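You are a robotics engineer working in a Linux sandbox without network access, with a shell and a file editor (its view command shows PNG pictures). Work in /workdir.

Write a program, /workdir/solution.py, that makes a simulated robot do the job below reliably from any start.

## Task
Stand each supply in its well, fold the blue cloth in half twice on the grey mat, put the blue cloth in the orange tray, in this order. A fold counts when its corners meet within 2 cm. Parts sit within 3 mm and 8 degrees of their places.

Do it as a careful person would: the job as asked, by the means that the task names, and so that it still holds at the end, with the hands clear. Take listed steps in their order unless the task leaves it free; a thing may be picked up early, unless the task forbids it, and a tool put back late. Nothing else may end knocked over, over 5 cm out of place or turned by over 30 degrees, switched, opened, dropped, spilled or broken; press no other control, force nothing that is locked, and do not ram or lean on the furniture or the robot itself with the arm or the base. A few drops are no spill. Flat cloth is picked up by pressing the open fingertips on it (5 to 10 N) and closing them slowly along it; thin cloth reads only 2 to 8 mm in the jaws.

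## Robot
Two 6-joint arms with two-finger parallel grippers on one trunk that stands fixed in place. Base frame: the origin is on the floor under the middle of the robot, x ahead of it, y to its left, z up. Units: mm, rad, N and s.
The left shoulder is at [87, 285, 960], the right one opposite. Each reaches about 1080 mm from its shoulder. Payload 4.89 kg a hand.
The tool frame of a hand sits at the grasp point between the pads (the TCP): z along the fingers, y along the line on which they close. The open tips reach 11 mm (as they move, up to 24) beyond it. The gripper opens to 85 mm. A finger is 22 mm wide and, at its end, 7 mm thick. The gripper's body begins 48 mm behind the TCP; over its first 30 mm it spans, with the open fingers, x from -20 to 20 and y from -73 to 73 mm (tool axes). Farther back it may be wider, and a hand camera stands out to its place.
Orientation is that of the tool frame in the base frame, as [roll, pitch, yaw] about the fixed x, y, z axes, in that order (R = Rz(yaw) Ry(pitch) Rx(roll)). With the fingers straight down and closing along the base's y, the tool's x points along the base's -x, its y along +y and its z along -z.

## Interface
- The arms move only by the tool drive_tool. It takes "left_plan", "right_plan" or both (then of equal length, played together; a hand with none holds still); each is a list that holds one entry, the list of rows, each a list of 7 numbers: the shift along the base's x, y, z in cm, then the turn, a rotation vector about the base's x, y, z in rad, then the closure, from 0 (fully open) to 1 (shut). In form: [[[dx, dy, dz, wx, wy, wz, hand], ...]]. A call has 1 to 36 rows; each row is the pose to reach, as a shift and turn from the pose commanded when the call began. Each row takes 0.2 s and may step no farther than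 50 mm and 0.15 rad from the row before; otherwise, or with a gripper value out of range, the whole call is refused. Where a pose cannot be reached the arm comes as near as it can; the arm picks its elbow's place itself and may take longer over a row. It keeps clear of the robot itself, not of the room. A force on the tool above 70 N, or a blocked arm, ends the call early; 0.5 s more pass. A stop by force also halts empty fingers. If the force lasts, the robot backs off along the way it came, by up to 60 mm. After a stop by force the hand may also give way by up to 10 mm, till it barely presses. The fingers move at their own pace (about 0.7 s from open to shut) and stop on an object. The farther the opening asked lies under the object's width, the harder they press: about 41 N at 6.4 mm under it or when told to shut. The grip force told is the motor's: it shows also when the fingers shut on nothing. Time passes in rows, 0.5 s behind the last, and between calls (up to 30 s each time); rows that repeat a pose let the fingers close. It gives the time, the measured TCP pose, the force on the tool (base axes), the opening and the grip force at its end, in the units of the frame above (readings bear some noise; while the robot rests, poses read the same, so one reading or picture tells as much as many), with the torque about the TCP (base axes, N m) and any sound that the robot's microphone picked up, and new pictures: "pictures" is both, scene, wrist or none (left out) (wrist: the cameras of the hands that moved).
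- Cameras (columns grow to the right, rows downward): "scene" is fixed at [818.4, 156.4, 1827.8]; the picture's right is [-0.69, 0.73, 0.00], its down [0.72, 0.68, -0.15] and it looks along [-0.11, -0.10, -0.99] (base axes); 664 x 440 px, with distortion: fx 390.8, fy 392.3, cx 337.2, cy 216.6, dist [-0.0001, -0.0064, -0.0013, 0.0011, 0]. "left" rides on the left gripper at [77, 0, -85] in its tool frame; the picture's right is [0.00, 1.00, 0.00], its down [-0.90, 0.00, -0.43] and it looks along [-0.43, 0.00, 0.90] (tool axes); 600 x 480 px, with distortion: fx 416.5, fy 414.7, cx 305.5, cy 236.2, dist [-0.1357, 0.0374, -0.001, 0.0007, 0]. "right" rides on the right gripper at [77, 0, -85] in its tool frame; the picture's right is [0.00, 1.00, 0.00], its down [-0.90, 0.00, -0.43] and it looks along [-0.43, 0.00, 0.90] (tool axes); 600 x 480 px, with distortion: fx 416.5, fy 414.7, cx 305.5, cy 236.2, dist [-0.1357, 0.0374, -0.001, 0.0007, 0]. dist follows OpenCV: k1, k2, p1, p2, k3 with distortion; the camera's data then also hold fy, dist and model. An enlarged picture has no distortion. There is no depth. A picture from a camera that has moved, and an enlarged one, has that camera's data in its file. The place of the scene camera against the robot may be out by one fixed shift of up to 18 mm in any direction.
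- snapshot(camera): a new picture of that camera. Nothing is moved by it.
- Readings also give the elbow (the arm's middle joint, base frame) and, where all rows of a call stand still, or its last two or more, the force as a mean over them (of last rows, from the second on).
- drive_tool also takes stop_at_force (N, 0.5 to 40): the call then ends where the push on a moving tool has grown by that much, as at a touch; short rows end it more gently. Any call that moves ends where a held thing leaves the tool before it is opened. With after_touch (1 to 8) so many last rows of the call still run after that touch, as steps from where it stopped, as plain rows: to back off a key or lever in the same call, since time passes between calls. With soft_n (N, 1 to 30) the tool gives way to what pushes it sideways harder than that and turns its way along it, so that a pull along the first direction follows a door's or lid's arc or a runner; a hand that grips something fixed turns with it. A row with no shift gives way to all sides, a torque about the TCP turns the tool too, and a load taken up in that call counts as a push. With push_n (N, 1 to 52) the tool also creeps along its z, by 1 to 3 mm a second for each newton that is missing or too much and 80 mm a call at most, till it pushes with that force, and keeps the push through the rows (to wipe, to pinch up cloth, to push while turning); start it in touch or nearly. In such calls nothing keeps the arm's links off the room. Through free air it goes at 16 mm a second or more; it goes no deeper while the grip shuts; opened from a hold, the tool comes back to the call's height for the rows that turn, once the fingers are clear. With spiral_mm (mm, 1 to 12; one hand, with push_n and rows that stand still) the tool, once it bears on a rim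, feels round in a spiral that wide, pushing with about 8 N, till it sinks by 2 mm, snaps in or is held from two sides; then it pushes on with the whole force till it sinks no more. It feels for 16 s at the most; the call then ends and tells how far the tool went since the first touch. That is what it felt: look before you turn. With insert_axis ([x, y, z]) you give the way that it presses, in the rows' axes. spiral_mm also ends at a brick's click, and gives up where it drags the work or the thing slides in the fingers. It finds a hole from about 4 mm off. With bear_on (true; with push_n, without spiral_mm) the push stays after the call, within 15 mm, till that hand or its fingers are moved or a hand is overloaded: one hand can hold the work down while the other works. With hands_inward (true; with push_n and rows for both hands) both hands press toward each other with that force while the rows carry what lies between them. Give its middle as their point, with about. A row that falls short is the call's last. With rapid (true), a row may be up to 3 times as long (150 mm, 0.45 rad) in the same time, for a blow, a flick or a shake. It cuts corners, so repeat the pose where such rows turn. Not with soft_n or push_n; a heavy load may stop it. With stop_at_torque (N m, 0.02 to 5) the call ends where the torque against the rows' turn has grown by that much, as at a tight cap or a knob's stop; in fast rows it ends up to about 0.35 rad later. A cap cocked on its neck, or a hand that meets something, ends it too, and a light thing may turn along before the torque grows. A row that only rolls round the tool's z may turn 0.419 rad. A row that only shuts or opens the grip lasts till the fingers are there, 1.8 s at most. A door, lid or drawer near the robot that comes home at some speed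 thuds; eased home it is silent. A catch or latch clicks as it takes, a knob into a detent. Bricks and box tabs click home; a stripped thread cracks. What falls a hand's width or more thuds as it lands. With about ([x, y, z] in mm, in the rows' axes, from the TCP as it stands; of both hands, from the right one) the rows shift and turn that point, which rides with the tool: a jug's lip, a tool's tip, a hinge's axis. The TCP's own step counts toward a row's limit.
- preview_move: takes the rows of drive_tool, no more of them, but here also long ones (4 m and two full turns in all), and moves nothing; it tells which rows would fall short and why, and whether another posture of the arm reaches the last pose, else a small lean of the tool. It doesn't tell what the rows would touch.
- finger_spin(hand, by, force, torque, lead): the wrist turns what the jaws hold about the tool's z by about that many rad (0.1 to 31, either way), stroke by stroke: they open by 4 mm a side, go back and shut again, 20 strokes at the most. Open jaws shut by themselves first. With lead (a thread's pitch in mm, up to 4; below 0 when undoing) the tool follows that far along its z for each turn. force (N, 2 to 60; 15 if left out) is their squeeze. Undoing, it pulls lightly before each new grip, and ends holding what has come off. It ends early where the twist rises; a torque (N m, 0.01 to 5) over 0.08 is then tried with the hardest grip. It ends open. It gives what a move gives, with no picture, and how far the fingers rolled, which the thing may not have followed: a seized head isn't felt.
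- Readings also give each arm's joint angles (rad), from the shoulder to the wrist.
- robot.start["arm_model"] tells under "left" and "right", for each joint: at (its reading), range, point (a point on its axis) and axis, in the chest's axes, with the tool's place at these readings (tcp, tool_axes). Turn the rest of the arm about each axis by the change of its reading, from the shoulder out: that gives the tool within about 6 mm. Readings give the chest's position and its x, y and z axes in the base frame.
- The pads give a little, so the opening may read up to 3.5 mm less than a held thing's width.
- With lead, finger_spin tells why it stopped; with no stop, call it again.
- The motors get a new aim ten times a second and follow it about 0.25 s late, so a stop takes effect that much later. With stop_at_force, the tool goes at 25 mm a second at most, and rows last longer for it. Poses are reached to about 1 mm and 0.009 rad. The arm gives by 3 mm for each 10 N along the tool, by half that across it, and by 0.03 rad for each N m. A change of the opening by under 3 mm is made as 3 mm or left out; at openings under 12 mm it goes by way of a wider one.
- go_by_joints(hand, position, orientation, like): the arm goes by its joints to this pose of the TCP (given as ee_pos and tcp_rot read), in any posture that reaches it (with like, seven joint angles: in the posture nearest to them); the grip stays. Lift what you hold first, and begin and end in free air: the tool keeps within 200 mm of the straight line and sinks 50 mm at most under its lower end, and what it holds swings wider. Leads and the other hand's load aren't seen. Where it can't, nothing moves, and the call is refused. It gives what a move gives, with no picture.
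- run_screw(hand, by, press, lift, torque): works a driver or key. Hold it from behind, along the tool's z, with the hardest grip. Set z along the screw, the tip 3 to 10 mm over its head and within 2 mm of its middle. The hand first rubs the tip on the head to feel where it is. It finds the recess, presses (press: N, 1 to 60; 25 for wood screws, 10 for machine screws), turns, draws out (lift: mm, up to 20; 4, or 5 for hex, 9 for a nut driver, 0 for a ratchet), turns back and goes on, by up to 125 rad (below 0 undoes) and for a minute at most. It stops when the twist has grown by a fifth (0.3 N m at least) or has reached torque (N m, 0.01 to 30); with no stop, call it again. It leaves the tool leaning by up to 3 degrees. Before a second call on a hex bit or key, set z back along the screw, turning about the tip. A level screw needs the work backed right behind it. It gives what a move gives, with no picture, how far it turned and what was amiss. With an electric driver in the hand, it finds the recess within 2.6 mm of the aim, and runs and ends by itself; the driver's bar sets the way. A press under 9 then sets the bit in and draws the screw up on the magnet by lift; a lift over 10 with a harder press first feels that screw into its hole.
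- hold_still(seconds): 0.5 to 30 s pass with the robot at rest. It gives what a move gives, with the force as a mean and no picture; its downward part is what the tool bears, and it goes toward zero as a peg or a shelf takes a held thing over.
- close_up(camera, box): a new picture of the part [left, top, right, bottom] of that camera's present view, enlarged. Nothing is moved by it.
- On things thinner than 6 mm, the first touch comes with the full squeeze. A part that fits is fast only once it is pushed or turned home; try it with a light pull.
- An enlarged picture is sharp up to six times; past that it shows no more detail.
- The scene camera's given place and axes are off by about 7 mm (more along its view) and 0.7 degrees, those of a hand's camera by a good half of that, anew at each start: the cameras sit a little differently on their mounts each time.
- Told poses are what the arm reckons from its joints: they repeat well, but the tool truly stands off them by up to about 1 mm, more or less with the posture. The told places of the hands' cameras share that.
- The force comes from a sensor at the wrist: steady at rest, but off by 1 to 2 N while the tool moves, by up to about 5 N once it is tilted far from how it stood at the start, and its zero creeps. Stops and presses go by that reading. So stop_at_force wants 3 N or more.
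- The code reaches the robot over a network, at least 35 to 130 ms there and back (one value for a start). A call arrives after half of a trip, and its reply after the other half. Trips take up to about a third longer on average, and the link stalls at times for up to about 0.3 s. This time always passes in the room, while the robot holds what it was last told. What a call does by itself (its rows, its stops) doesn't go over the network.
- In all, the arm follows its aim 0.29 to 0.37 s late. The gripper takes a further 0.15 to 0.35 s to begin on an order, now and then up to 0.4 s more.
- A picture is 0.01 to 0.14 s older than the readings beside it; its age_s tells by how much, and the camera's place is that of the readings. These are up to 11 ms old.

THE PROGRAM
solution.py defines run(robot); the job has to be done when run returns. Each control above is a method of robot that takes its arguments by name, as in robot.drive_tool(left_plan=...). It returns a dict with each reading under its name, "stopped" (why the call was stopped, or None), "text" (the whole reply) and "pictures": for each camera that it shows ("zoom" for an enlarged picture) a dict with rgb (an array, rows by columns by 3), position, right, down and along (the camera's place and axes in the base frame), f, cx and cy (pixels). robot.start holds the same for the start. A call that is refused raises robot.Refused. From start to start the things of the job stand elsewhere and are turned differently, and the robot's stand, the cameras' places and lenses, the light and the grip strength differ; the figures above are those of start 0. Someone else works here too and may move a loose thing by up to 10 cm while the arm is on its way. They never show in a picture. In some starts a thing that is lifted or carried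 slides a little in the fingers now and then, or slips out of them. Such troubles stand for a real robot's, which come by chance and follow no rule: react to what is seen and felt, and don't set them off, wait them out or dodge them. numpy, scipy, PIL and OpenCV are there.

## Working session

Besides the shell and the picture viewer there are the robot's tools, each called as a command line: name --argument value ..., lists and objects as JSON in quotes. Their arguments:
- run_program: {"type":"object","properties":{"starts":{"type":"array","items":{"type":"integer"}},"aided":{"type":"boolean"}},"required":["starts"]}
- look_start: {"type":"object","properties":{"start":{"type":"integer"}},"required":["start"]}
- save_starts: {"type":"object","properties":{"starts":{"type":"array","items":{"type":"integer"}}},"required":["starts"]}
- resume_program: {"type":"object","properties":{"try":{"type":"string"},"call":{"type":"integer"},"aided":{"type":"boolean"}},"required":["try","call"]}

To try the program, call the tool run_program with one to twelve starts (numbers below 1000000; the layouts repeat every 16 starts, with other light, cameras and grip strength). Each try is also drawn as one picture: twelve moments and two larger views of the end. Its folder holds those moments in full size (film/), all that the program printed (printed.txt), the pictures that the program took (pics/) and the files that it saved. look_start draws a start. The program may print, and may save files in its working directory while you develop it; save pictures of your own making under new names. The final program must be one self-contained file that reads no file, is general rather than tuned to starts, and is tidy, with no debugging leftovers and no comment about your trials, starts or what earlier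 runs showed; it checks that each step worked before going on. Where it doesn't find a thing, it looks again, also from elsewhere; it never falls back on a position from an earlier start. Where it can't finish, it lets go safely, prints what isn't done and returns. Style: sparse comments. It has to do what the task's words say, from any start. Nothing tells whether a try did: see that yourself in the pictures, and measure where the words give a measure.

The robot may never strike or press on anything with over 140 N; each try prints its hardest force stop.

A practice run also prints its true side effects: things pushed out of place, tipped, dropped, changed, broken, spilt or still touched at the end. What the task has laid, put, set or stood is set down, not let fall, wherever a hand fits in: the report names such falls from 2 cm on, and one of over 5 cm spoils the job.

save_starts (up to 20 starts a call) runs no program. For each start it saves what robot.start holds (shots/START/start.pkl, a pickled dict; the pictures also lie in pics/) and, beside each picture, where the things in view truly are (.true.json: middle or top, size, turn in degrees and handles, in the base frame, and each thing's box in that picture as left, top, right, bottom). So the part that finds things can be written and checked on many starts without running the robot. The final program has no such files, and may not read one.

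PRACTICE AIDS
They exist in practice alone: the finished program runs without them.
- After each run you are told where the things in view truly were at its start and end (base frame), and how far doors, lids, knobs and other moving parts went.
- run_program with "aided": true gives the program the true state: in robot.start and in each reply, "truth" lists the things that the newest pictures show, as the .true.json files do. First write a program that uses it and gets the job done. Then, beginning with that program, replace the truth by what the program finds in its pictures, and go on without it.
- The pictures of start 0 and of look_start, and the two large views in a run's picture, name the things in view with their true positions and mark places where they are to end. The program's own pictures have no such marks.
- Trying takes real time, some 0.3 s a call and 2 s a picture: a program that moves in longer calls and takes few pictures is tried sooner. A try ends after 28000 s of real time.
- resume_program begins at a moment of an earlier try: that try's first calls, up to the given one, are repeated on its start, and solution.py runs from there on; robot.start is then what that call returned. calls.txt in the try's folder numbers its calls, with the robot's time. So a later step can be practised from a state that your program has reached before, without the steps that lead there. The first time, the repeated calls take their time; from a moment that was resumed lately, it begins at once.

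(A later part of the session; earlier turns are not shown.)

```bash
cd /workdir && cat src/a_base.py src/b_plan.py
```

```text
"""Stands the supplies in their wells, folds the cloth twice on the mat and lays it in the tray.

A pose is six numbers: the point between the shut fingertips, the yaw (the hand camera sits behind
that direction) and the lean, a level vector toward which the fingers tip.
"""
from collections import namedtuple
from itertools import combinations, islice, permutations, product

import cv2
import numpy as np
from scipy import ndimage, optimize
from scipy.spatial.distance import cdist
from scipy.spatial.transform import Rotation as Rot

HANDS = ("left", "right")
OTHER = {"left": "right", "right": "left"}
FULL_OPENING = 85.0
TIP = 24.0
CAMERA_PLACE = np.array([77.0, 0.0, -85.0])
CAMERA_TILT = 0.445
FOREARM, KNUCKLES, FINGERS = slice(18, 36), slice(63, 72), slice(72, 81)
CORNER_SIGNS = np.array([(1, 1), (-1, 1), (-1, -1), (1, -1)])


class Failure(Exception):
    pass


# ---------------------------------------------------------------- geometry

def norm(v):
    return float(np.linalg.norm(v))


def unit(v):
    return np.asarray(v, float) / max(norm(v), 1e-9)


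def heading(v):
    return float(np.arctan2(v[1], v[0]))


def along(angle):
    return np.array([np.cos(angle), np.sin(angle)])


def across(v):
    return np.array([-v[1], v[0]])


def turned(v, angle):
    return v[0] * along(angle) + v[1] * across(along(angle))


def wrap(angle, period=2 * np.pi):
    return (angle + period / 2) % period - period / 2


def at(xy, z):
    xy = np.asarray(xy, float)
    return np.concatenate([xy[..., :2], np.broadcast_to(z, xy.shape[:-1])[..., None]], -1)


def make_pose(point, yaw, lean=(0.0, 0.0)):
    return np.array([*point, yaw, *lean], float)


def shifted(pose, shift):
    return pose + np.r_[shift, np.zeros(6 - len(shift))]


def raised(pose, height):
    return shifted(pose, [0.0, 0.0, height])


def tool_frame(pose):
    """TCP and tool axes of a pose."""
    lean = cv2.Rodrigues(np.array([pose[5], -pose[4], 0.0]))[0]
    c, s = along(pose[3])
    axes = lean @ np.array([[-c, -s, 0.0], [-s, c, 0.0], [0.0, 0.0, -1.0]])
    return pose[:3] - TIP * axes[:, 2], axes


def pose_of(point, axes):
    lean = unit(axes[:2, 2]) * np.arctan2(norm(axes[:2, 2]), -axes[2, 2])
    return make_pose(point, heading(Rot.from_rotvec([-lean[1], lean[0], 0.0]).apply(-axes[:, 0])), lean)


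def tip_retreat(opening):
    """How far the opened fingertips stand behind the shut ones."""
    return 57.15 - np.sqrt(57.15 ** 2 - (opening / 2 - 5.9) ** 2)


class View:
    """One picture with its camera; error is the shift and turn of the camera on its mount."""

    def __init__(self, picture, camera, error=np.zeros(6)):
        self.picture, self.camera = picture, camera
        self.rgb = np.ascontiguousarray(picture["rgb"])
        axes = np.array([picture[k] for k in ("right", "down", "along")], float)
        self.pos = np.array(picture["position"], float) + error[:3] @ axes
        self.axes = cv2.Rodrigues(np.array(error[3:], float))[0] @ axes
        self.f = np.array([picture["f"], picture.get("fy", picture["f"])], float)
        self.c = np.array([picture["cx"], picture["cy"]], float)
        self.dist = np.array(picture.get("dist", np.zeros(5)), float)
        self.size = np.array(self.rgb.shape[1::-1])

    def project(self, points):
        q = (np.asarray(points, float) - self.pos) @ self.axes.T
        depth = np.maximum(q[..., 2], 1.0)
        x, y = q[..., 0] / depth, q[..., 1] / depth
        k1, k2, p1, p2, k3 = self.dist
        r = np.minimum(x * x + y * y, 1.5)
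        gain = 1 + r * (k1 + r * (k2 + r * k3))
        u = x * gain + 2 * p1 * x * y + p2 * (r + 2 * x * x)
        v = y * gain + 2 * p2 * x * y + p1 * (r + 2 * y * y)
        return np.stack([u, v], -1) * self.f + self.c

    def rays(self, pixels):
        pixels = np.asarray(pixels, float)
        flat = ((pixels - self.c) / self.f).reshape(-1, 1, 2)
        if self.dist.any():
            flat = cv2.undistortPoints(flat, np.eye(3), self.dist)
        rays = np.c_[flat[:, 0], np.ones(len(flat))] @ self.axes
        return rays.reshape(pixels.shape[:-1] + (3,))

    def on_level(self, pixels, z):
        rays = self.rays(pixels)
        return (self.pos + rays * ((z - self.pos[2]) / rays[..., 2:]))[..., :2]

    def shows(self, points, margin=3):
        pixels = self.project(points)
        return ((pixels >= margin) & (pixels < self.size - margin)).all(-1)

    def sample(self, points, image=None):
        """The picture at a two-dimensional array of points; zero outside it."""
        pixels = np.clip(self.project(points), -9, 9999).astype(np.float32)
        image = (self.rgb if image is None else image).astype(np.float32)
        return cv2.remap(image, pixels[..., 0], pixels[..., 1], cv2.INTER_LINEAR)


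class Grid:
    """A square map of a level plane."""

    def __init__(self, centre, half, step, angle=0.0):
        self.step = step
        self.axes = np.array([along(angle), across(along(angle))])
        self.origin = np.asarray(centre, float)[:2] - half * self.axes.sum(0)
        count = int(2 * half / step) + 1
        self.points = self.place(np.stack(np.meshgrid(np.arange(count), np.arange(count)), -1))

    def place(self, cells):
        return self.origin + np.asarray(cells, float) * self.step @ self.axes

    def cell(self, xy):
        return (np.asarray(xy, float)[..., :2] - self.origin) @ self.axes.T / self.step


# ---------------------------------------------------------------- the robot

class Arm:
    """What one arm can reach, and the room that it takes."""

    def __init__(self, start, hand):
        model = start["arm_model"][hand]
        point, axis, tcp = (np.array(model[k], float) for k in ("point", "axis", "tcp"))
        side = axis[1]
        self.base = np.array(start["chest position"]) + point[0] @ np.array(start["chest axes"])
        self.offset = (tcp - point[0]) @ side
        self.upper, self.fore = (norm(np.cross(point[j] - point[i], side)) for i, j in ((1, 3), (3, 4)))
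        self.wrist = abs((point[6] - point[5]) @ axis[5])
        self.pitch_limit = model["range"][4][1]
        self.tool = abs((tcp - point[5]) @ axis[6])

    def wrist_frame(self, pos, axes):
        z = axes[:, 2]
        centre = pos - self.tool * z - self.base
        turn = heading(centre) - np.arcsin(np.clip(self.offset / norm(centre[:2]), -1, 1))
        side = np.array([-np.sin(turn), np.cos(turn), 0.0])
        ahead = unit([-z[2] * side[1], z[2] * side[0], z[0] * side[1] - z[1] * side[0]])
        return centre - self.wrist * ahead - self.offset * side, side, ahead, turn

    def unwound(self, pose):
        """The same pose with its yaw inside the last joint's range."""
        turn = self.wrist_frame(*tool_frame(pose))[3]
        return make_pose(pose[:3], turn + wrap(pose[3] - turn), pose[4:])

    def spare(self, pose):
        """Margin to the arm's limits, about in mm."""
        pos, axes = tool_frame(pose)
        wrist, side, ahead, turn = self.wrist_frame(pos, axes)
        roll = np.arctan2(-axes[:, 1] @ ahead, -axes[:, 0] @ ahead)
        roll = pose[3] - turn + wrap(roll - pose[3] + turn)
        bend = (self.fore ** 2 + wrist @ wrist - self.upper ** 2) / (2 * self.fore * norm(wrist))
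        pitch = (np.arctan2(wrist[:2] @ along(turn), wrist[2]) + np.arccos(np.clip(bend, -1, 1))
                 + np.arctan2(ahead[2], ahead[:2] @ along(turn)))
        return min(self.upper + self.fore - norm(wrist), norm(wrist) - 200, 200 * (self.pitch_limit - pitch),
                   200 * (2.95 - abs(roll)), 500 * (0.92 - abs(axes[:, 2] @ side)))

    def balls(self, pose):
        """Rows of centre and radius, nine for each part from the shoulder to the fingers."""
        pos, axes = tool_frame(pose)
        wrist, side, ahead, _ = self.wrist_frame(pos, axes)
        far = min(norm(wrist), self.upper + self.fore - 1)
        out = (self.upper ** 2 - self.fore ** 2 + far ** 2) / (2 * far)
        w = unit(wrist)
        over = np.array([-w[2] * side[1], w[2] * side[0], w[0] * side[1] - w[1] * side[0]])
        elbow = w * out + over * np.sqrt(max(self.upper ** 2 - out ** 2, 0))
        inward = self.offset * side
        arm = np.array([(inward, elbow + inward), (elbow - 0.3 * inward, elbow + 1.27 * inward), (elbow, wrist),
                        (wrist - 0.15 * inward, wrist + inward),
                        (wrist + inward - 20 * ahead, wrist + inward + self.wrist * ahead)]) + self.base
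        hand = np.array([((0, 0, -self.tool - 20), (0, 0, -85)), ((-45, 0, -130), (85, 0, -100)),
                         ((0, -45, -65), (0, 45, -65)), ((0, 0, -50), (0, 0, 5))]) @ axes.T + pos
        ends = np.vstack([arm, hand])
        part = np.linspace(0, 1, 9)[:, None]
        centres = ends[:, :1] * (1 - part) + ends[:, 1:] * part
        return np.c_[centres.reshape(-1, 3), np.repeat([62, 64, 46, 48, 48, 48, 30, 26, 20], 9)]


def gap(one, other):
    return float((cdist(one[:, :3], other[:, :3]) - one[:, 3:] - other[:, 3]).min(initial=np.inf))


class Body:
    """Motion in absolute poses, readings and pictures."""

    def __init__(self, robot):
        self.robot = robot
        self.state = robot.start
        self.arm = {h: Arm(robot.start, h) for h in HANDS}
        self.aim = {h: self.pose(h) for h in HANDS}
        self.opening = {h: min(self.width(h), FULL_OPENING) for h in HANDS}
        self.error = {camera: np.zeros(6) for camera in HANDS + ("scene",)}

    def pose(self, hand):
        axes = Rot.from_euler("xyz", self.state[hand + "_tcp_rot"]).as_matrix()
        return self.arm[hand].unwound(pose_of(np.array(self.state[hand + "_ee_pos"]) + TIP * axes[:, 2], axes))

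    def width(self, hand):
        return self.state[hand + "_gripper_width"]

    def force(self, hand):
        return np.array(self.state[hand + "_ft_force"], float)

    def fell_short(self):
        return [h for h in HANDS if f"{h} hand out of reach" in self.state["text"]]

    def play(self, poses, openings, **options):
        """Runs one row for each pose and opening; tells why it stopped early, if it did."""
        count = len(next(iter(poses.values())))
        for first in range(0, count, 36):
            last = min(first + 36, count)
            call = dict(options)
            for hand in poses:
                pos, axes = tool_frame(self.aim[hand])
                rows = []
                for pose, opening in zip(poses[hand][first:last], openings[hand][first:last]):
                    to, to_axes = tool_frame(pose)
                    row = (*(to - pos) / 10, *Rot.from_matrix(to_axes @ axes.T).as_rotvec(),
                           np.clip(1 - opening / FULL_OPENING, 0, 1))
                    rows.append([float(v) for v in row])
                call[hand + "_plan"] = [rows]
            self.state = self.robot.drive_tool(**call)
            stopped = self.state["stopped"] or ("out of reach" if "out of reach" in self.state["text"] else None)
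            for hand in poses:
                self.opening[hand] = openings[hand][last - 1]
                yielded = stopped or "push_n" in options or "soft_n" in options
                self.aim[hand] = self.pose(hand) if yielded else poses[hand][last - 1]
            if stopped:
                return stopped
        return None

    def follow(self, *frames, speed=220.0, opening=None, dwell=0, **options):
        """Moves through frames, each a pose for the same one or two hands."""
        poses = {h: [self.aim[h]] for h in frames[0]}
        for frame in frames:
            steps = {h: frame[h] - poses[h][-1] for h in poses}
            seconds = max(max(norm(s[:3]) / speed, (abs(s[3]) + norm(s[4:])) / 0.68) for s in steps.values())
            count = max(1, int(np.ceil(5 * seconds)))
            for hand, step in steps.items():
                poses[hand] += [frame[hand] - step * k / count for k in reversed(range(count))]
        poses = {h: rows[1:] + rows[-1:] * dwell for h, rows in poses.items()}
        openings = {h: [self.opening[h] if opening is None else opening] * len(poses[h]) for h in poses}
        return self.play(poses, openings, **options)

    def trim(self, frame):
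        """Takes out what a touch has left between the commanded and the true poses of free, resting hands."""
        off = {h: frame[h] for h in frame if norm((self.pose(h) - frame[h]) * [1, 1, 1, 80, 80, 80]) > 1.5}
        if off: note("TRIM", *[self.pose(h) - frame[h] for h in off])
        self.aim.update({h: self.pose(h) for h in off})
        return off and self.follow(off, dwell=1)

    def move(self, hand, *poses, **options):
        return self.follow(*({hand: pose} for pose in poses), **options)

    def grip(self, hands, *openings, **options):
        return self.play({h: [self.aim[h]] * len(openings) for h in hands}, {h: openings for h in hands}, **options)

    def look(self, camera):
        return View(self.robot.snapshot(camera=camera)["pictures"][camera], camera, self.error[camera])

    def enlarge(self, view, points):
        """A close-up of the part of a camera's present view that holds the points."""
        pixels = view.project(points)
        low, high = pixels.min(0), pixels.max(0)
        half = view.size * np.clip(((high - low) / view.size).max(), 1 / 6, 1) / 2
        centre = np.clip((low + high) / 2, half, view.size - half)
        box = [int(round(v)) for v in (*(centre - half), *(centre + half))]
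        picture = self.robot.close_up(camera=view.camera, box=box)["pictures"]["zoom"]
        return View(picture, view.camera, self.error[view.camera])


# ---------------------------------------------------------------- planning

# Where a hand is wanted, with the lean along and across its yaw that it would like. With level, the lean
# across is kept. With a hold, it is the fingertips' lower edge that comes to the point.
Wish = namedtuple("Wish", "point yaw tilt level hold", defaults=((0.0, 0.0), False, None))
PAD_HALF_WIDTH = 10.0
TRUNK_CORNER = np.array([105.0, -160.0])
POSE_SCALE = np.array([1, 1, 1, 120, 250, 250])


class Planner:
    """Finds leans and ways that are in reach and keep clear of the table, the things and the other arm."""

    def __init__(self, body, table):
        self.body = body
        self.table = table
        self.front = np.zeros(3)
        self.things = np.zeros((0, 4))
        self.refused = {h: [] for h in HANDS}
        self.random = np.random.default_rng(0)

    def clear(self, hand, pose, spare=12.0):
        """The arm's balls if it can take the pose, else None."""
        arm = self.body.arm[hand]
        if arm.spare(pose) < spare or any(norm((pose - bad) * POSE_SCALE) < 70 for bad in self.refused[hand]):
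            return None
        balls = arm.balls(pose)
        away = np.hypot(np.maximum(self.front[2] - balls[:, :2] @ self.front[:2], 0), np.maximum(balls[:, 2] - self.table, 0))
        trunk = np.linalg.norm(np.maximum((balls[:, :3] - arm.base)[:, ::2] - TRUNK_CORNER, 0), axis=1)
        if (np.minimum(away, trunk) - balls[:, 3])[:FINGERS.start].min() < 20 or gap(balls[KNUCKLES], balls[FOREARM]) < 34:
            return None
        return balls if gap(balls, self.things) > 0 else None

    def choices(self, hand, wish, before):
        """Yields cost, pose and balls of the leans that the arm can take, cheapest first."""
        way = along(wish.yaw)
        more = np.array(list(product(np.arange(-7, 8) * 0.09, [0.0] if wish.level else np.arange(-5, 6) * 0.14)))
        leans = (more + wish.tilt) @ [way, across(way)]
        costs = more ** 2 @ [3.0, 1.0] + (0 if before is None else 0.3 * ((leans - before[4:]) ** 2).sum(1))
        for i in np.argsort(costs):
            pose, size = make_pose(wish.point, wish.yaw, leans[i]), norm(leans[i])
            if size > max(0.85, norm(wish.tilt) + 0.05):
                continue
            poses = [pose]
            if wish.hold:
                tilt = leans[i] @ way
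                edge = np.clip(tilt / 0.2, -0.8, 0.8)
                pose = shifted(pose, PAD_HALF_WIDTH * at(edge * way + abs(edge) * wish.hold.deeper, abs(tilt)))
                poses = [pose, shifted(pose, -wish.hold.stroke)]
            balls = [self.clear(hand, p) for p in poses]
            if all(b is not None for b in balls):
                yield costs[i], pose, np.vstack(balls)

    def frame(self, wishes, before=None):
        """The cheapest poses for the wishes, with their cost. A hand with no wish is drawn back."""
        sources = [self.choices(h, wishes[h], before and before[h]) if h in wishes
                   else iter([(0.0, None, self.body.arm[h].balls(self.drawn_back(h)))]) for h in HANDS]
        lists = [[], []]
        for count in (1, 14):
            for found, source in zip(lists, sources):
                found += islice(source, count)
                if not found:
                    return np.inf, None
            for pair in sorted(product(*lists), key=lambda pair: pair[0][0] + pair[1][0]):
                if gap(pair[0][2], pair[1][2]) > 14:
                    poses = {h: choice[1] for h, choice in zip(HANDS, pair) if h in wishes}
                    if before is None or self.passable(before, poses):
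                        return pair[0][0] + pair[1][0], poses
        return np.inf, None

    def frames(self, steps, before=None, limit=np.inf):
        total, frames = 0.0, []
        for wishes in steps:
            cost, before = self.frame(wishes, before)
            total += cost
            if total >= limit:
                return np.inf, None
            frames.append(before)
        return total, frames

    def passable(self, start, end, least=None):
        start, end = {**self.body.aim, **start}, {**self.body.aim, **end}
        count = int(max(norm((end[h] - start[h]) * POSE_SCALE) for h in HANDS) / 35) + 2
        least = least or min(6.0, gap(*(self.body.arm[h].balls(start[h]) for h in HANDS)))
        for part in np.arange(count, 0, -1) / count:
            balls = [self.clear(h, start[h] + (end[h] - start[h]) * part, 4.0) for h in HANDS]
            if any(b is None for b in balls) or gap(*balls) < least:
                return False
        return True

    def routes(self, start, goal):
        high = [{h: raised(f[h], max(0.0, self.table + 190 - f[h][2])) for h in goal} for f in (start, goal)]
        drawn = {h: self.drawn_back(h) for h in goal}
        yield from ([], high[1:], high[:1], high)
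        for h, k in product(goal, repeat=2):
            yield [high[0], {**high[0], h: high[1][h]}, high[1]]
            yield [high[0], {**high[0], h: drawn[h]}, drawn, {**drawn, k: high[1][k]}, high[1]]
        yield from self.detours(start, goal)

    def detours(self, start, goal):
        """Grows random ways from both ends till they can be joined."""
        trees = [[start]], [[goal]]
        for k in range(600):
            grown, other = trees[k % 2], trees[1 - k % 2]
            way = grown[self.random.integers(len(grown))]
            hand = self.random.choice(list(goal))
            step = (self.drawn_back(hand) - way[-1][hand]) * self.random.random(6) + self.random.normal(0, 50, 6) / POSE_SCALE
            node = {**way[-1], hand: way[-1][hand] + step * self.random.random()}
            if self.passable(way[-1], node) and self.clear(hand, raised(node[hand], -40)) is not None:
                grown.append(way + [node])
                rest = min(other, key=lambda rest: sum(norm((rest[-1][h] - node[h]) * POSE_SCALE) for h in goal))
                if self.passable(node, rest[-1]):
                    yield (grown[-1] + rest[::-1])[1:-1][::1 - 2 * (k % 2)]

    def travel(self, goal, opening=None):
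        """Takes empty hands to the goal: straight if that is clear, else higher up or by a detour."""
        body = self.body
        if not self.passable(goal, goal, 6.0):
            return False
        for _ in range(3):
            start = {h: body.aim[h] for h in goal}
            for route in self.routes(start, goal):
                if all(self.passable(a, b) for a, b in zip([start] + route, route + [goal])):
                    if not (body.follow(*route, goal, opening=opening, dwell=2) or body.trim(goal)):
                        return True
                    break
            note("TRAVEL TROUBLE", goal); rep(body, "TT")
            short = body.fell_short()
            for hand in goal:
                back = self.drawn_back(hand) - body.aim[hand]
                body.move(hand, shifted(body.aim[hand], [*50 * unit(back[:2]), 25, 0, *back[4:] * 0.15]))
        self.avoid(goal, short)
        return False

    def avoid(self, frame, hands):
        """Keeps later plans away from poses that these hands did not reach."""
        for hand in set(hands) & set(frame):
            if norm(frame[hand] - self.drawn_back(hand)) > 150:
                self.refused[hand].append(frame[hand])

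    def approach(self, frame, opening):
        """Brings the hands to the frame; a hand that has no part in it is drawn back."""
        return self.travel({h: frame[h] if h in frame else self.drawn_back(h) for h in HANDS}, opening)

    def drawn_back(self, hand):
        return make_pose(self.body.arm[hand].base + [430.0, 0.0, 80.0], 0.0)

    def park(self, hands=HANDS):
        return self.travel({h: self.drawn_back(h) for h in hands})

    def camera_pose(self, hand, target, bearing, slant, distance, above=0.0):
        """A pose from which the hand camera sees the target, that angle above the picture's middle."""
        sight = at(along(bearing) * np.sin(slant), -np.cos(slant))
        pose = make_pose(np.zeros(3), bearing, along(bearing) * (slant + above - CAMERA_TILT))
        axes = tool_frame(pose)[1]
        pose[:3] = target - distance * sight - axes @ CAMERA_PLACE + TIP * axes[:, 2]
        return self.body.arm[hand].unwound(pose)
```

```bash
cd /workdir && sed -n 1,380p src/e_cloth.py
```

```text
# ---------------------------------------------------------------- handling the cloth

# Fingertips on the cloth: the point between them, the heading they close along, the heading that is to lie
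# along the line of the hands, the stroke that leads to the point, and where a leaning hand goes in further.
Hold = namedtuple("Hold", "point axis way stroke deeper", defaults=(None, np.zeros(2), np.zeros(2)))

# The cloth ends as a rectangle of width and length that begins margin before the line of the hands.
# It is drawn over the mat by drag; with a span, the hands are first parted about that far, till it is taut.
Job = namedtuple("Job", "width length margin drag span")
SPREAD = Job(SIDE, SIDE, 20.0, 30.0, 190.0)
DRAW_OUT = Job(130.0, 310.0, 15.0, 0.0, None)
Course = namedtuple("Course", "steps frames")
CORNER_INSET = 24.0
PINCH_OPENING = 48.0
PRESS_OPENING = 70.0
PAT_OPENING = 12.0
FLAT_OPENING = 75.0
FLAT_PITCHES = (0.15, 0.3, 0.45, 0.6)
SIDE_OVERHANG = (15.0, 16.5)
TIP_OVERHANG = 30.0
EDGE_GAP = 3.0
MOST_LOOKS = 120
FOLD_INSET = 20.0
FOLD_SHORT = 4.0
FOLD_ARC = ((0.03, 28), (0.22, 72), (0.6, 97), (0.81, 60), (1, 16))
# The least that the jaws read on one, two and four layers.
LEAST_THICKNESS = (0.5, 1.9, 3.0)
# How much longer than its share of the sheet the two sides of a neat fold may measure together.
HALF_ALLOWANCE, QUARTER_ALLOWANCE, STOWED_ALLOWANCE = 30.0, 25.0, 20.0


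def corner_hold(point, inward, inset, turn=np.pi / 2):
    """A hold across a corner; turn is the angle from the line of the hands to the corner's inward direction."""
    return Hold(point[:2] + inset * unit(inward), heading(inward) + np.pi / 2, heading(inward) - turn,
                deeper=unit(inward))


def flat_pose(point, way, pitch, splay, flip):
    """Jaws around a sheet that leaves them toward way, pitch below level; splay turns the fingers in its plane."""
    ahead, side = at(np.cos(pitch) * along(way), -np.sin(pitch)), at(across(along(way)), 0)
    y, z = flip * np.cross(ahead, side), np.cos(splay) * ahead + np.sin(splay) * side
    return pose_of(point - PAD_HALF_WIDTH * abs(np.sin(splay)) * ahead, np.c_[np.cross(y, z), y, z])


def scooping(pose, opening):
    """A flat pose shifted so that the lower one of the opened fingertips stands straight under the shut ones."""
    _, closing, fingers = tool_frame(pose)[1].T
    return shifted(pose, 0.94 * (opening / 2 * np.sign(closing[2]) * closing + tip_retreat(opening) * fingers)[:2])


class FromAbove:
    """What the fingertips do on top of the cloth: pinch it up and lay it out, tug it, slide it."""

    def __init__(self, bench):
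        self.bench, self.body, self.plan = bench, bench.body, bench.plan
        self.z = bench.z + 2

    def grasps(self, holds):
        """Ways for the hands to take the holds, as cost and poses in the holds' order, cheapest first."""
        found = []
        for order, flips in product(permutations(HANDS, len(holds)), product((1, -1), repeat=len(holds))):
            wishes = {}
            for hand, hold, flip in zip(order, holds, flips):
                pose = self.body.arm[hand].unwound(make_pose(at(hold.point, self.z), hold.axis + flip * np.pi / 2))
                wishes[hand] = Wish(pose[:3], pose[3], level=True, hold=hold)
            cost, frame = self.plan.frame(wishes)
            if frame:
                found.append((cost, {h: frame[h] for h in order}))
        return sorted(found, key=lambda grasp: grasp[0])

    def places(self, job):
        """Cost, middle and direction of the spots on the mat where the cloth can lie."""
        found = []
        for turn, x, y in product(np.arange(8) * np.pi / 4, (-75, -45, -15, 20), (-35, 0, 35)):
            half = np.max([abs(turned([job.length / 2, sign * job.width / 2], turn)) for sign in (1, -1)], 0)
            centre, angle = self.bench.middle + turned([x, y], self.bench.angle), self.bench.angle + turn
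            hem = [[*centre + turned([job.length / 2 + job.drag, side], angle), self.z + 40, 25]
                   for side in np.linspace(-0.5, 0.5, 7) * job.width]
            if (abs(np.array([x + 18, y])) + half < MAT_HALF + [12, 0]).all() and gap(np.array(hem), self.plan.things) > 0:
                found.append(((abs(x + 15) + abs(y)) / 400 + 0.02 * abs(wrap(turn)), centre, angle))
        return sorted(found, key=lambda place: place[0])

    def sweep(self, holds, grasp, job, centre, angle):
        """Wishes that lift the holds, bring them over the spot and lay the cloth down behind them."""
        points = np.array([pose[:2] for pose in grasp.values()])
        middle, chord = points.mean(0), points[-1] - points[0]
        first = heading(chord) if len(holds) == 2 else holds[0].way
        turn = wrap(angle - np.pi / 2 - first)
        hang = job.length - 0.6 * job.margin
        line = centre - along(angle) * (job.length / 2 - job.margin)
        top = line + along(angle) * (hang + job.drag)

        def step(centre, part, apart, height, level=False):
            return {h: Wish(at(centre + sign * apart / 2 * along(first + part * turn), pose[2] + height),
                            pose[3] + part * (turn - wrap(hold.way - first)),
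                            (pose[4:] @ along(pose[3]), 0.0), level)
                    for (h, pose), hold, sign in zip(grasp.items(), holds, (-1, 1))}

        close = np.clip(norm(chord) - 30, 95, job.span - 60) if job.span else norm(chord)
        span = job.span or close
        return [step(middle, 0, (close + norm(chord)) / 2, 50), step(middle, 0, close, hang),
                step((middle + top) / 2, 0.5, close, hang + 25), step(top, 1, close, hang + 25),
                step(top, 1, span, hang + 25), step(top, 1, span, hang - 12 - 0.1 * job.drag),
                step((top + line) / 2, 1, span, hang * 0.42), step(line, 1, span, 7, True)]

    def course(self, holds, job):
        """The cheapest course from the holds to a spot on the mat."""
        least, best = np.inf, None
        grasps = self.grasps(holds)
        for (cost, centre, angle), (more, grasp) in product(self.places(job), grasps):
            steps = self.sweep(holds, grasp, job, centre, angle)
            limit = 2 * (least - cost - more)
            if limit > 0 and self.plan.frames(steps[-1:], None, limit)[1]:
                total, frames = self.plan.frames(steps, grasp, limit)
                if frames:
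                    least, best = cost + more + total / 2 - 0.05, Course(steps, [grasp] + frames)
        note("plan", job[:2], least, *([(h, p.round(2)) for h, p in f.items()] for f in (best.frames if best else [])[::8]))
        return best

    def hover(self, frame, opening):
        """Brings the hands over the frame."""
        return any(self.plan.approach({h: raised(pose, height) for h, pose in frame.items()}, opening) for height in (70, 40))

    def touch(self, frame, opening):
        """Sets the open fingertips on the cloth."""
        if not self.hover(frame, opening):
            return False
        self.body.follow({h: raised(pose, 3 - tip_retreat(opening)) for h, pose in frame.items()}, speed=90)
        return True

    def rise(self, hands):
        self.body.follow({h: raised(self.body.aim[h], 70) for h in hands}, speed=110)

    def held(self, hands):
        return all(self.body.width(h) > 0.8 for h in hands)

    def pinch(self, hands):
        """Presses the fingertips down and closes them slowly along the cloth."""
        body = self.body
        body.grip(hands, *[PINCH_OPENING] * 5, *np.arange(PINCH_OPENING, -1, -4), 0, push_n=8)
        rep(body, "pinch", hands)
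        body.follow({h: raised(body.aim[h], 14) for h in hands}, speed=40, opening=0)
        rep(body, "lifted", hands)
        return self.held(hands)

    def stretch(self, course):
        """Parts the hands till the cloth is taut; gives the frames that lay it down at that span."""
        body, frame = self.body, course.frames[5]
        first, second = frame.values()
        ways = {h: sign * unit(second[:3] - first[:3]) for h, sign in zip(frame, (-1, 1))}
        wide = {h: shifted(frame[h], 20 * ways[h]) for h in frame}
        body.follow(frame, *[wide] * self.plan.passable(frame, wide), speed=12, stop_at_force=3.5)
        rep(body, "taut", frame)
        extra = np.mean([(body.aim[h] - frame[h])[:3] @ ways[h] for h in frame]) - 3
        note("extra", extra)
        for level in (True, False):
            steps = [{h: wish._replace(point=wish.point + extra * ways[h], level=level and wish.level)
                      for h, wish in step.items()} for step in course.steps[5:]]
            frames = self.plan.frames(steps, {h: body.aim[h] for h in frame})[1]
            if frames:
                return frames
        note("NOREPLAN")
        return [{h: shifted(pose, np.clip(extra, -4, 0) * ways[h]) for h, pose in f.items()} for f in course.frames[6:]]

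    def alone(self, hand):
        """Takes the cloth over the middle of the mat with one hand, and gives the frames that let it down."""
        pose = self.body.aim[hand]
        for inland, yaw in product((170, 130), (pose[3], self.bench.angle)):
            frames = self.plan.frames([{hand: Wish(at(self.bench.place(inland + more, 0), z), yaw)}
                                       for more, z in ((20, pose[2]), (0, self.z + 25))])[1]
            if frames and self.plan.approach(frames[0], 0):
                return frames[1:]
        return None

    def lower(self, frames):
        """Lays the hanging cloth down; if one of two hands has lost it, well away from the table's edge."""
        for _ in range(2):
            holding = [h for h in frames[0] if self.held([h]) and self.body.aim[h][2] > self.z + 120]
            if len(holding) == 1 < len(frames[0]):
                note("ALONE")
                frames = self.alone(*holding) or frames
            if not self.body.follow(*frames, speed=90, dwell=1):
                break
            rep(self.body, "STOPPED", frames[0])
            frames = frames[-1:]

    def lay_out(self, course, job):
        body, frames = self.body, course.frames
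        hands = list(frames[0])
        if not self.touch(frames[0], PINCH_OPENING):
            return
        if self.pinch(hands):
            if body.follow(*frames[1:5], speed=110, dwell=3):
                rep(body, "STOPPED", hands)
                self.plan.travel(frames[4])
            rep(body, "up", hands)
            if forced("slip"): body.grip(hands[startno() % 2:][:1], 40, 40, 40, 40, 40, 0, 0, 0)
            self.lower(self.stretch(course) if job.span and self.held(hands) else frames[5:])
            rep(body, "down", hands)
        body.grip(hands, 15, 30, 45, 60)
        self.rise(hands)

    def tug(self, ends, amount):
        """Presses on two points and draws them apart."""
        body, way = self.body, unit(ends[1] - ends[0])
        holds = [Hold(end + sign * amount / 2 * way, heading(way) + np.pi / 2, stroke=sign * amount / 2 * way)
                 for end, sign in zip(ends, (-1, 1))]
        for _, frame in self.grasps(holds)[:2]:
            strokes = {h: hold.stroke for h, hold in zip(frame, holds)}
            if self.touch({h: shifted(frame[h], -strokes[h]) for h in frame}, 30):
                body.grip(frame, *[30] * 4, push_n=4)
                body.follow({h: shifted(body.aim[h], strokes[h]) for h in frame}, speed=10, push_n=4, stop_at_force=6)
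                rep(body, "tugged", frame)
                eased = {h: shifted(body.aim[h], at(-unit(strokes[h]), 2)) for h in frame}
                body.follow(eased, {h: raised(eased[h], 70) for h in frame}, speed=110)
                return True
        return False

    def slide(self, holds, *stations):
        """Presses on the holds and takes their middle through stations of place and turn."""
        body, centre = self.body, np.mean([hold.point for hold in holds], 0)
        rows = np.array([[*centre, 0.0]] + [[*place, turn] for place, turn in stations])
        rows = np.vstack([np.linspace(a, b, 3 + int(abs(b[2] - a[2]) / 0.2))[1:] for a, b in zip(rows, rows[1:])])
        least, best = np.inf, None
        for cost, grasp in self.grasps(holds):
            steps = [{h: Wish(at(row[:2] + turned(hold.point - centre, row[2]), self.z), pose[3] + row[2], level=True, hold=hold)
                      for (h, pose), hold in zip(grasp.items(), holds)} for row in rows]
            more, frames = self.plan.frames(steps, grasp, least - cost)
            if frames:
                least, best = cost + more, [grasp] + frames
        note("shove", least, len(holds), stations)
        if best is None or not self.touch(best[0], PRESS_OPENING):
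            return False
        body.grip(best[0], *[PRESS_OPENING] * 5, push_n=4)
        sunk = {h: body.aim[h][2] - pose[2] for h, pose in best[0].items()}
        body.follow(*({h: raised(frame[h], sunk[h]) for h in sunk} for frame in best[1:]), speed=50, dwell=1, push_n=4)
        rep(body, "slid", sunk)
        self.rise(sunk)
        return True

    def brush(self, tip, inward):
        """Strokes outward over a corner, which lays back a tip that is turned up."""
        stroke = -65 * unit(inward)
        for _, frame in self.grasps([Hold(tip, heading(inward), stroke=stroke)]):
            (hand, pose), = frame.items()
            if self.touch({hand: shifted(pose, -stroke)}, 0):
                self.body.move(hand, raised(pose, 2), speed=40)
                rep(self.body, "brushed", [hand])
                return self.rise([hand])

    def pat(self, tip, inward, z):
        """Presses down the layers at a corner, coming over them from the inside."""
        body, inward = self.body, unit(inward)
        for axis in heading(inward) + np.array([0.5, 0.25, 0.75]) * np.pi:
            for _, frame in self.grasps([Hold(tip + 12 * inward, axis, stroke=-25 * inward)]):
                (hand, pose), = frame.items()
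                pose = raised(pose, z - self.z)
                if self.hover({hand: shifted(pose, 25 * inward)}, PAT_OPENING):
                    body.move(hand, shifted(pose, at(25 * inward, 30)), raised(pose, 12), speed=70)
                    body.grip([hand], *[PAT_OPENING] * 8, push_n=8)
                    rep(body, "pat", [hand])
                    return self.rise([hand])


class FromTheEdge:
    """Takes what overhangs the table's edge between the flat fingers, which holds every layer in its place.

    A path is a cost and rows of point, way and pitch.
    """

    def __init__(self, bench):
        self.bench, self.body, self.plan = bench, bench.body, bench.plan
        self.z = bench.z + 2

    def before_edge(self, point, way):
        return point - way * (self.bench.inland(point) + EDGE_GAP) / (way @ self.bench.forward)

    def fold_paths(self, near, far, pull):
        """Paths that draw the cloth nearer by pull and bring its overhanging point near just short of the point far."""
        way = unit(far - near)
        start = self.before_edge(far, way)
        paths = []
        for first, last in product(FLAT_PITCHES, (2.2, 1.9, 1.6, 1.3, 1.0, 0.75)):
            chord = far + near - 2 * start - (FOLD_SHORT + 8 * (1.6 - last)) * way
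            arc = [at(start, self.z)] + [at(start - pull * self.bench.forward + part * chord, self.z + height)
                                         for part, height in ((0, 3 + pull / 4), *FOLD_ARC)]
            pitches = np.minimum([first, first + pull / 150, first + 0.15 + pull / 150, 1.1, 1.65, 2.0, last], last)
            paths.append((first + (2.2 - last) / 2, [(point, heading(way), pitch) for point, pitch in zip(arc, pitches)]))
        return paths

    def carry_paths(self, tip, inward, tray, tray_angle):
        """Paths that lift the folded cloth by its overhanging tip and lay it along a diagonal of the tray."""
        start, way = self.before_edge(tip, inward), heading(inward)
        hang = SIDE / np.sqrt(2) - norm(start - tip)
        paths = []
        for first, last, quarter in product(FLAT_PITCHES, (0.9, 1.2), range(4)):
            turn = wrap(tray_angle + (quarter + 0.5) * np.pi / 2 - way)
            end = tray - along(way + turn) * (hang - SIDE / np.sqrt(8))
            top = end + along(way + turn) * (hang + 5)
            if abs(turn) < 1.7:
                rows = [(start, 0, 0, first), (start + 5 * inward, 40, 0, first), (start + 70 * inward, hang + 45, 0, last),
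                        (top, hang + 45, turn, last), (top, hang - 5, turn, last),
                        ((top + end) / 2, 0.6 * hang, turn, last), (end, 16, turn, last)]
                paths.append((first + last / 2 + abs(turn) / 5,
                              [(at(point, self.z + height), way + more, pitch) for point, height, more, pitch in rows]))
        return paths

    def ways(self, hand, paths):
        """Yields cost and poses of the paths that the hand can follow, with its way in and out, cheapest first."""
        options = product(paths, np.arange(-5, 6) * 0.22, (1, -1))
        for (cost, rows), splay, flip in sorted(options, key=lambda option: option[0][0] + option[1] ** 2):
            poses = np.array([flat_pose(*row, splay, flip) for row in rows])
            poses[0] = self.body.arm[hand].unwound(poses[0])
            poses[:, 3] = np.unwrap(poses[:, 3])
            away, closing = unit((poses[-1] - poses[-2])[:2]), tool_frame(poses[-1])[1][:, 1]
            opened = shifted(poses[-1], 9 * at(closing[:2] * np.sign(closing[:2] @ away), abs(closing[2])))
            poses = [shifted(poses[0], -40 * along(rows[0][1])), *poses,
                     opened, shifted(opened, at(16 * away, 6)), shifted(opened, at(16 * away, 60))]
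            if (all(self.plan.clear(hand, pose) is not None for pose in poses[:1] + poses[:0:-1])
                    and self.body.arm[hand].spare(scooping(poses[1], FLAT_OPENING)) > 4):
                yield cost + splay ** 2, poses

    def course(self, *path_lists):
        """Cost and frames of the best way to follow one path from each list."""
        drawn = {h: self.plan.drawn_back(h) for h in HANDS}
        found = []
        for hands in combinations(HANDS, len(path_lists)):
            lists = [[(cost, poses, [self.body.arm[h].balls(pose) for pose in poses[1:-3:2]])
                      for cost, poses in islice(self.ways(h, paths), 5 ** len(hands))] for h, paths in zip(hands, path_lists)]
            for costs, poses, balls in (zip(*ways) for ways in product(*lists)):
                room = min(map(gap, *balls)) if len(hands) == 2 else np.inf
                if room > 8:
                    found.append((sum(costs) + max(40 - room, 0) / 25, [dict(zip(hands, row)) for row in zip(*poses)]))
        for cost, frames in sorted(found, key=lambda way: way[0])[:40]:
            if all(self.plan.passable({**drawn, **a}, {**drawn, **b}, 6.0) for a, b in zip(frames[:1] + frames, frames)):
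                return cost, frames
        return np.inf, None

    def bite(self, course, folds):
        """Shuts the fingers on the overhang and gives the course's frames; lets go again unless all hold it flat."""
        plans = (course()[1] for _ in range(3))
        frames = next((frames for frames in plans if frames and self.plan.approach(frames[0], FLAT_OPENING)), None)
        if frames is None:
            return None
        body, hands = self.body, list(frames[0])
        openings = np.r_[np.arange(FLAT_OPENING, 0, -5), 0, 0, 0]
        poses = {h: [scooping(pose, opening) for opening in openings] for h, pose in frames[1].items()}
        if not body.follow({h: poses[h][0] for h in hands}, speed=60):
            rep(body, "at edge", hands)
            if body.play(poses, dict.fromkeys(hands, openings)):
                body.follow(frames[1], speed=20, opening=0, dwell=3)
        rep(body, "flat pinch", hands)
        self.plan.avoid(frames[1], body.fell_short())
        if all(LEAST_THICKNESS[folds] < body.width(h) < 9 for h in hands):
            return frames
        note("MISSED")
        body.grip(hands, 20, 40, FLAT_OPENING)
        body.follow(frames[0], speed=60)
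        return None

    def carry(self, frames):
        if self.body.follow(*frames, speed=70, dwell=1):
            rep(self.body, "STOPPED", frames[0])
            self.body.follow(frames[-1], speed=70, dwell=1)

    def lay(self, frames):
        """Follows the frames, of which the last three let go and withdraw."""
        body, hands = self.body, list(frames[0])
        self.carry(frames[:-3])
        rep(body, "laid", hands)
        keep("laid", (vdump(body, [body.look(h) for h in hands]), self.bench.white, np.mean([p[:2] for p in frames[-4].values()], 0), self.z, tcloth(body.state), {h: body.pose(h) for h in hands}))
        body.grip(hands, 14, 14)
        body.follow(frames[-3], speed=15, opening=32)
        body.follow(*frames[-2:], speed=70)


class Cloth:
    """Spreads the cloth, folds it twice and puts it in the tray."""
```

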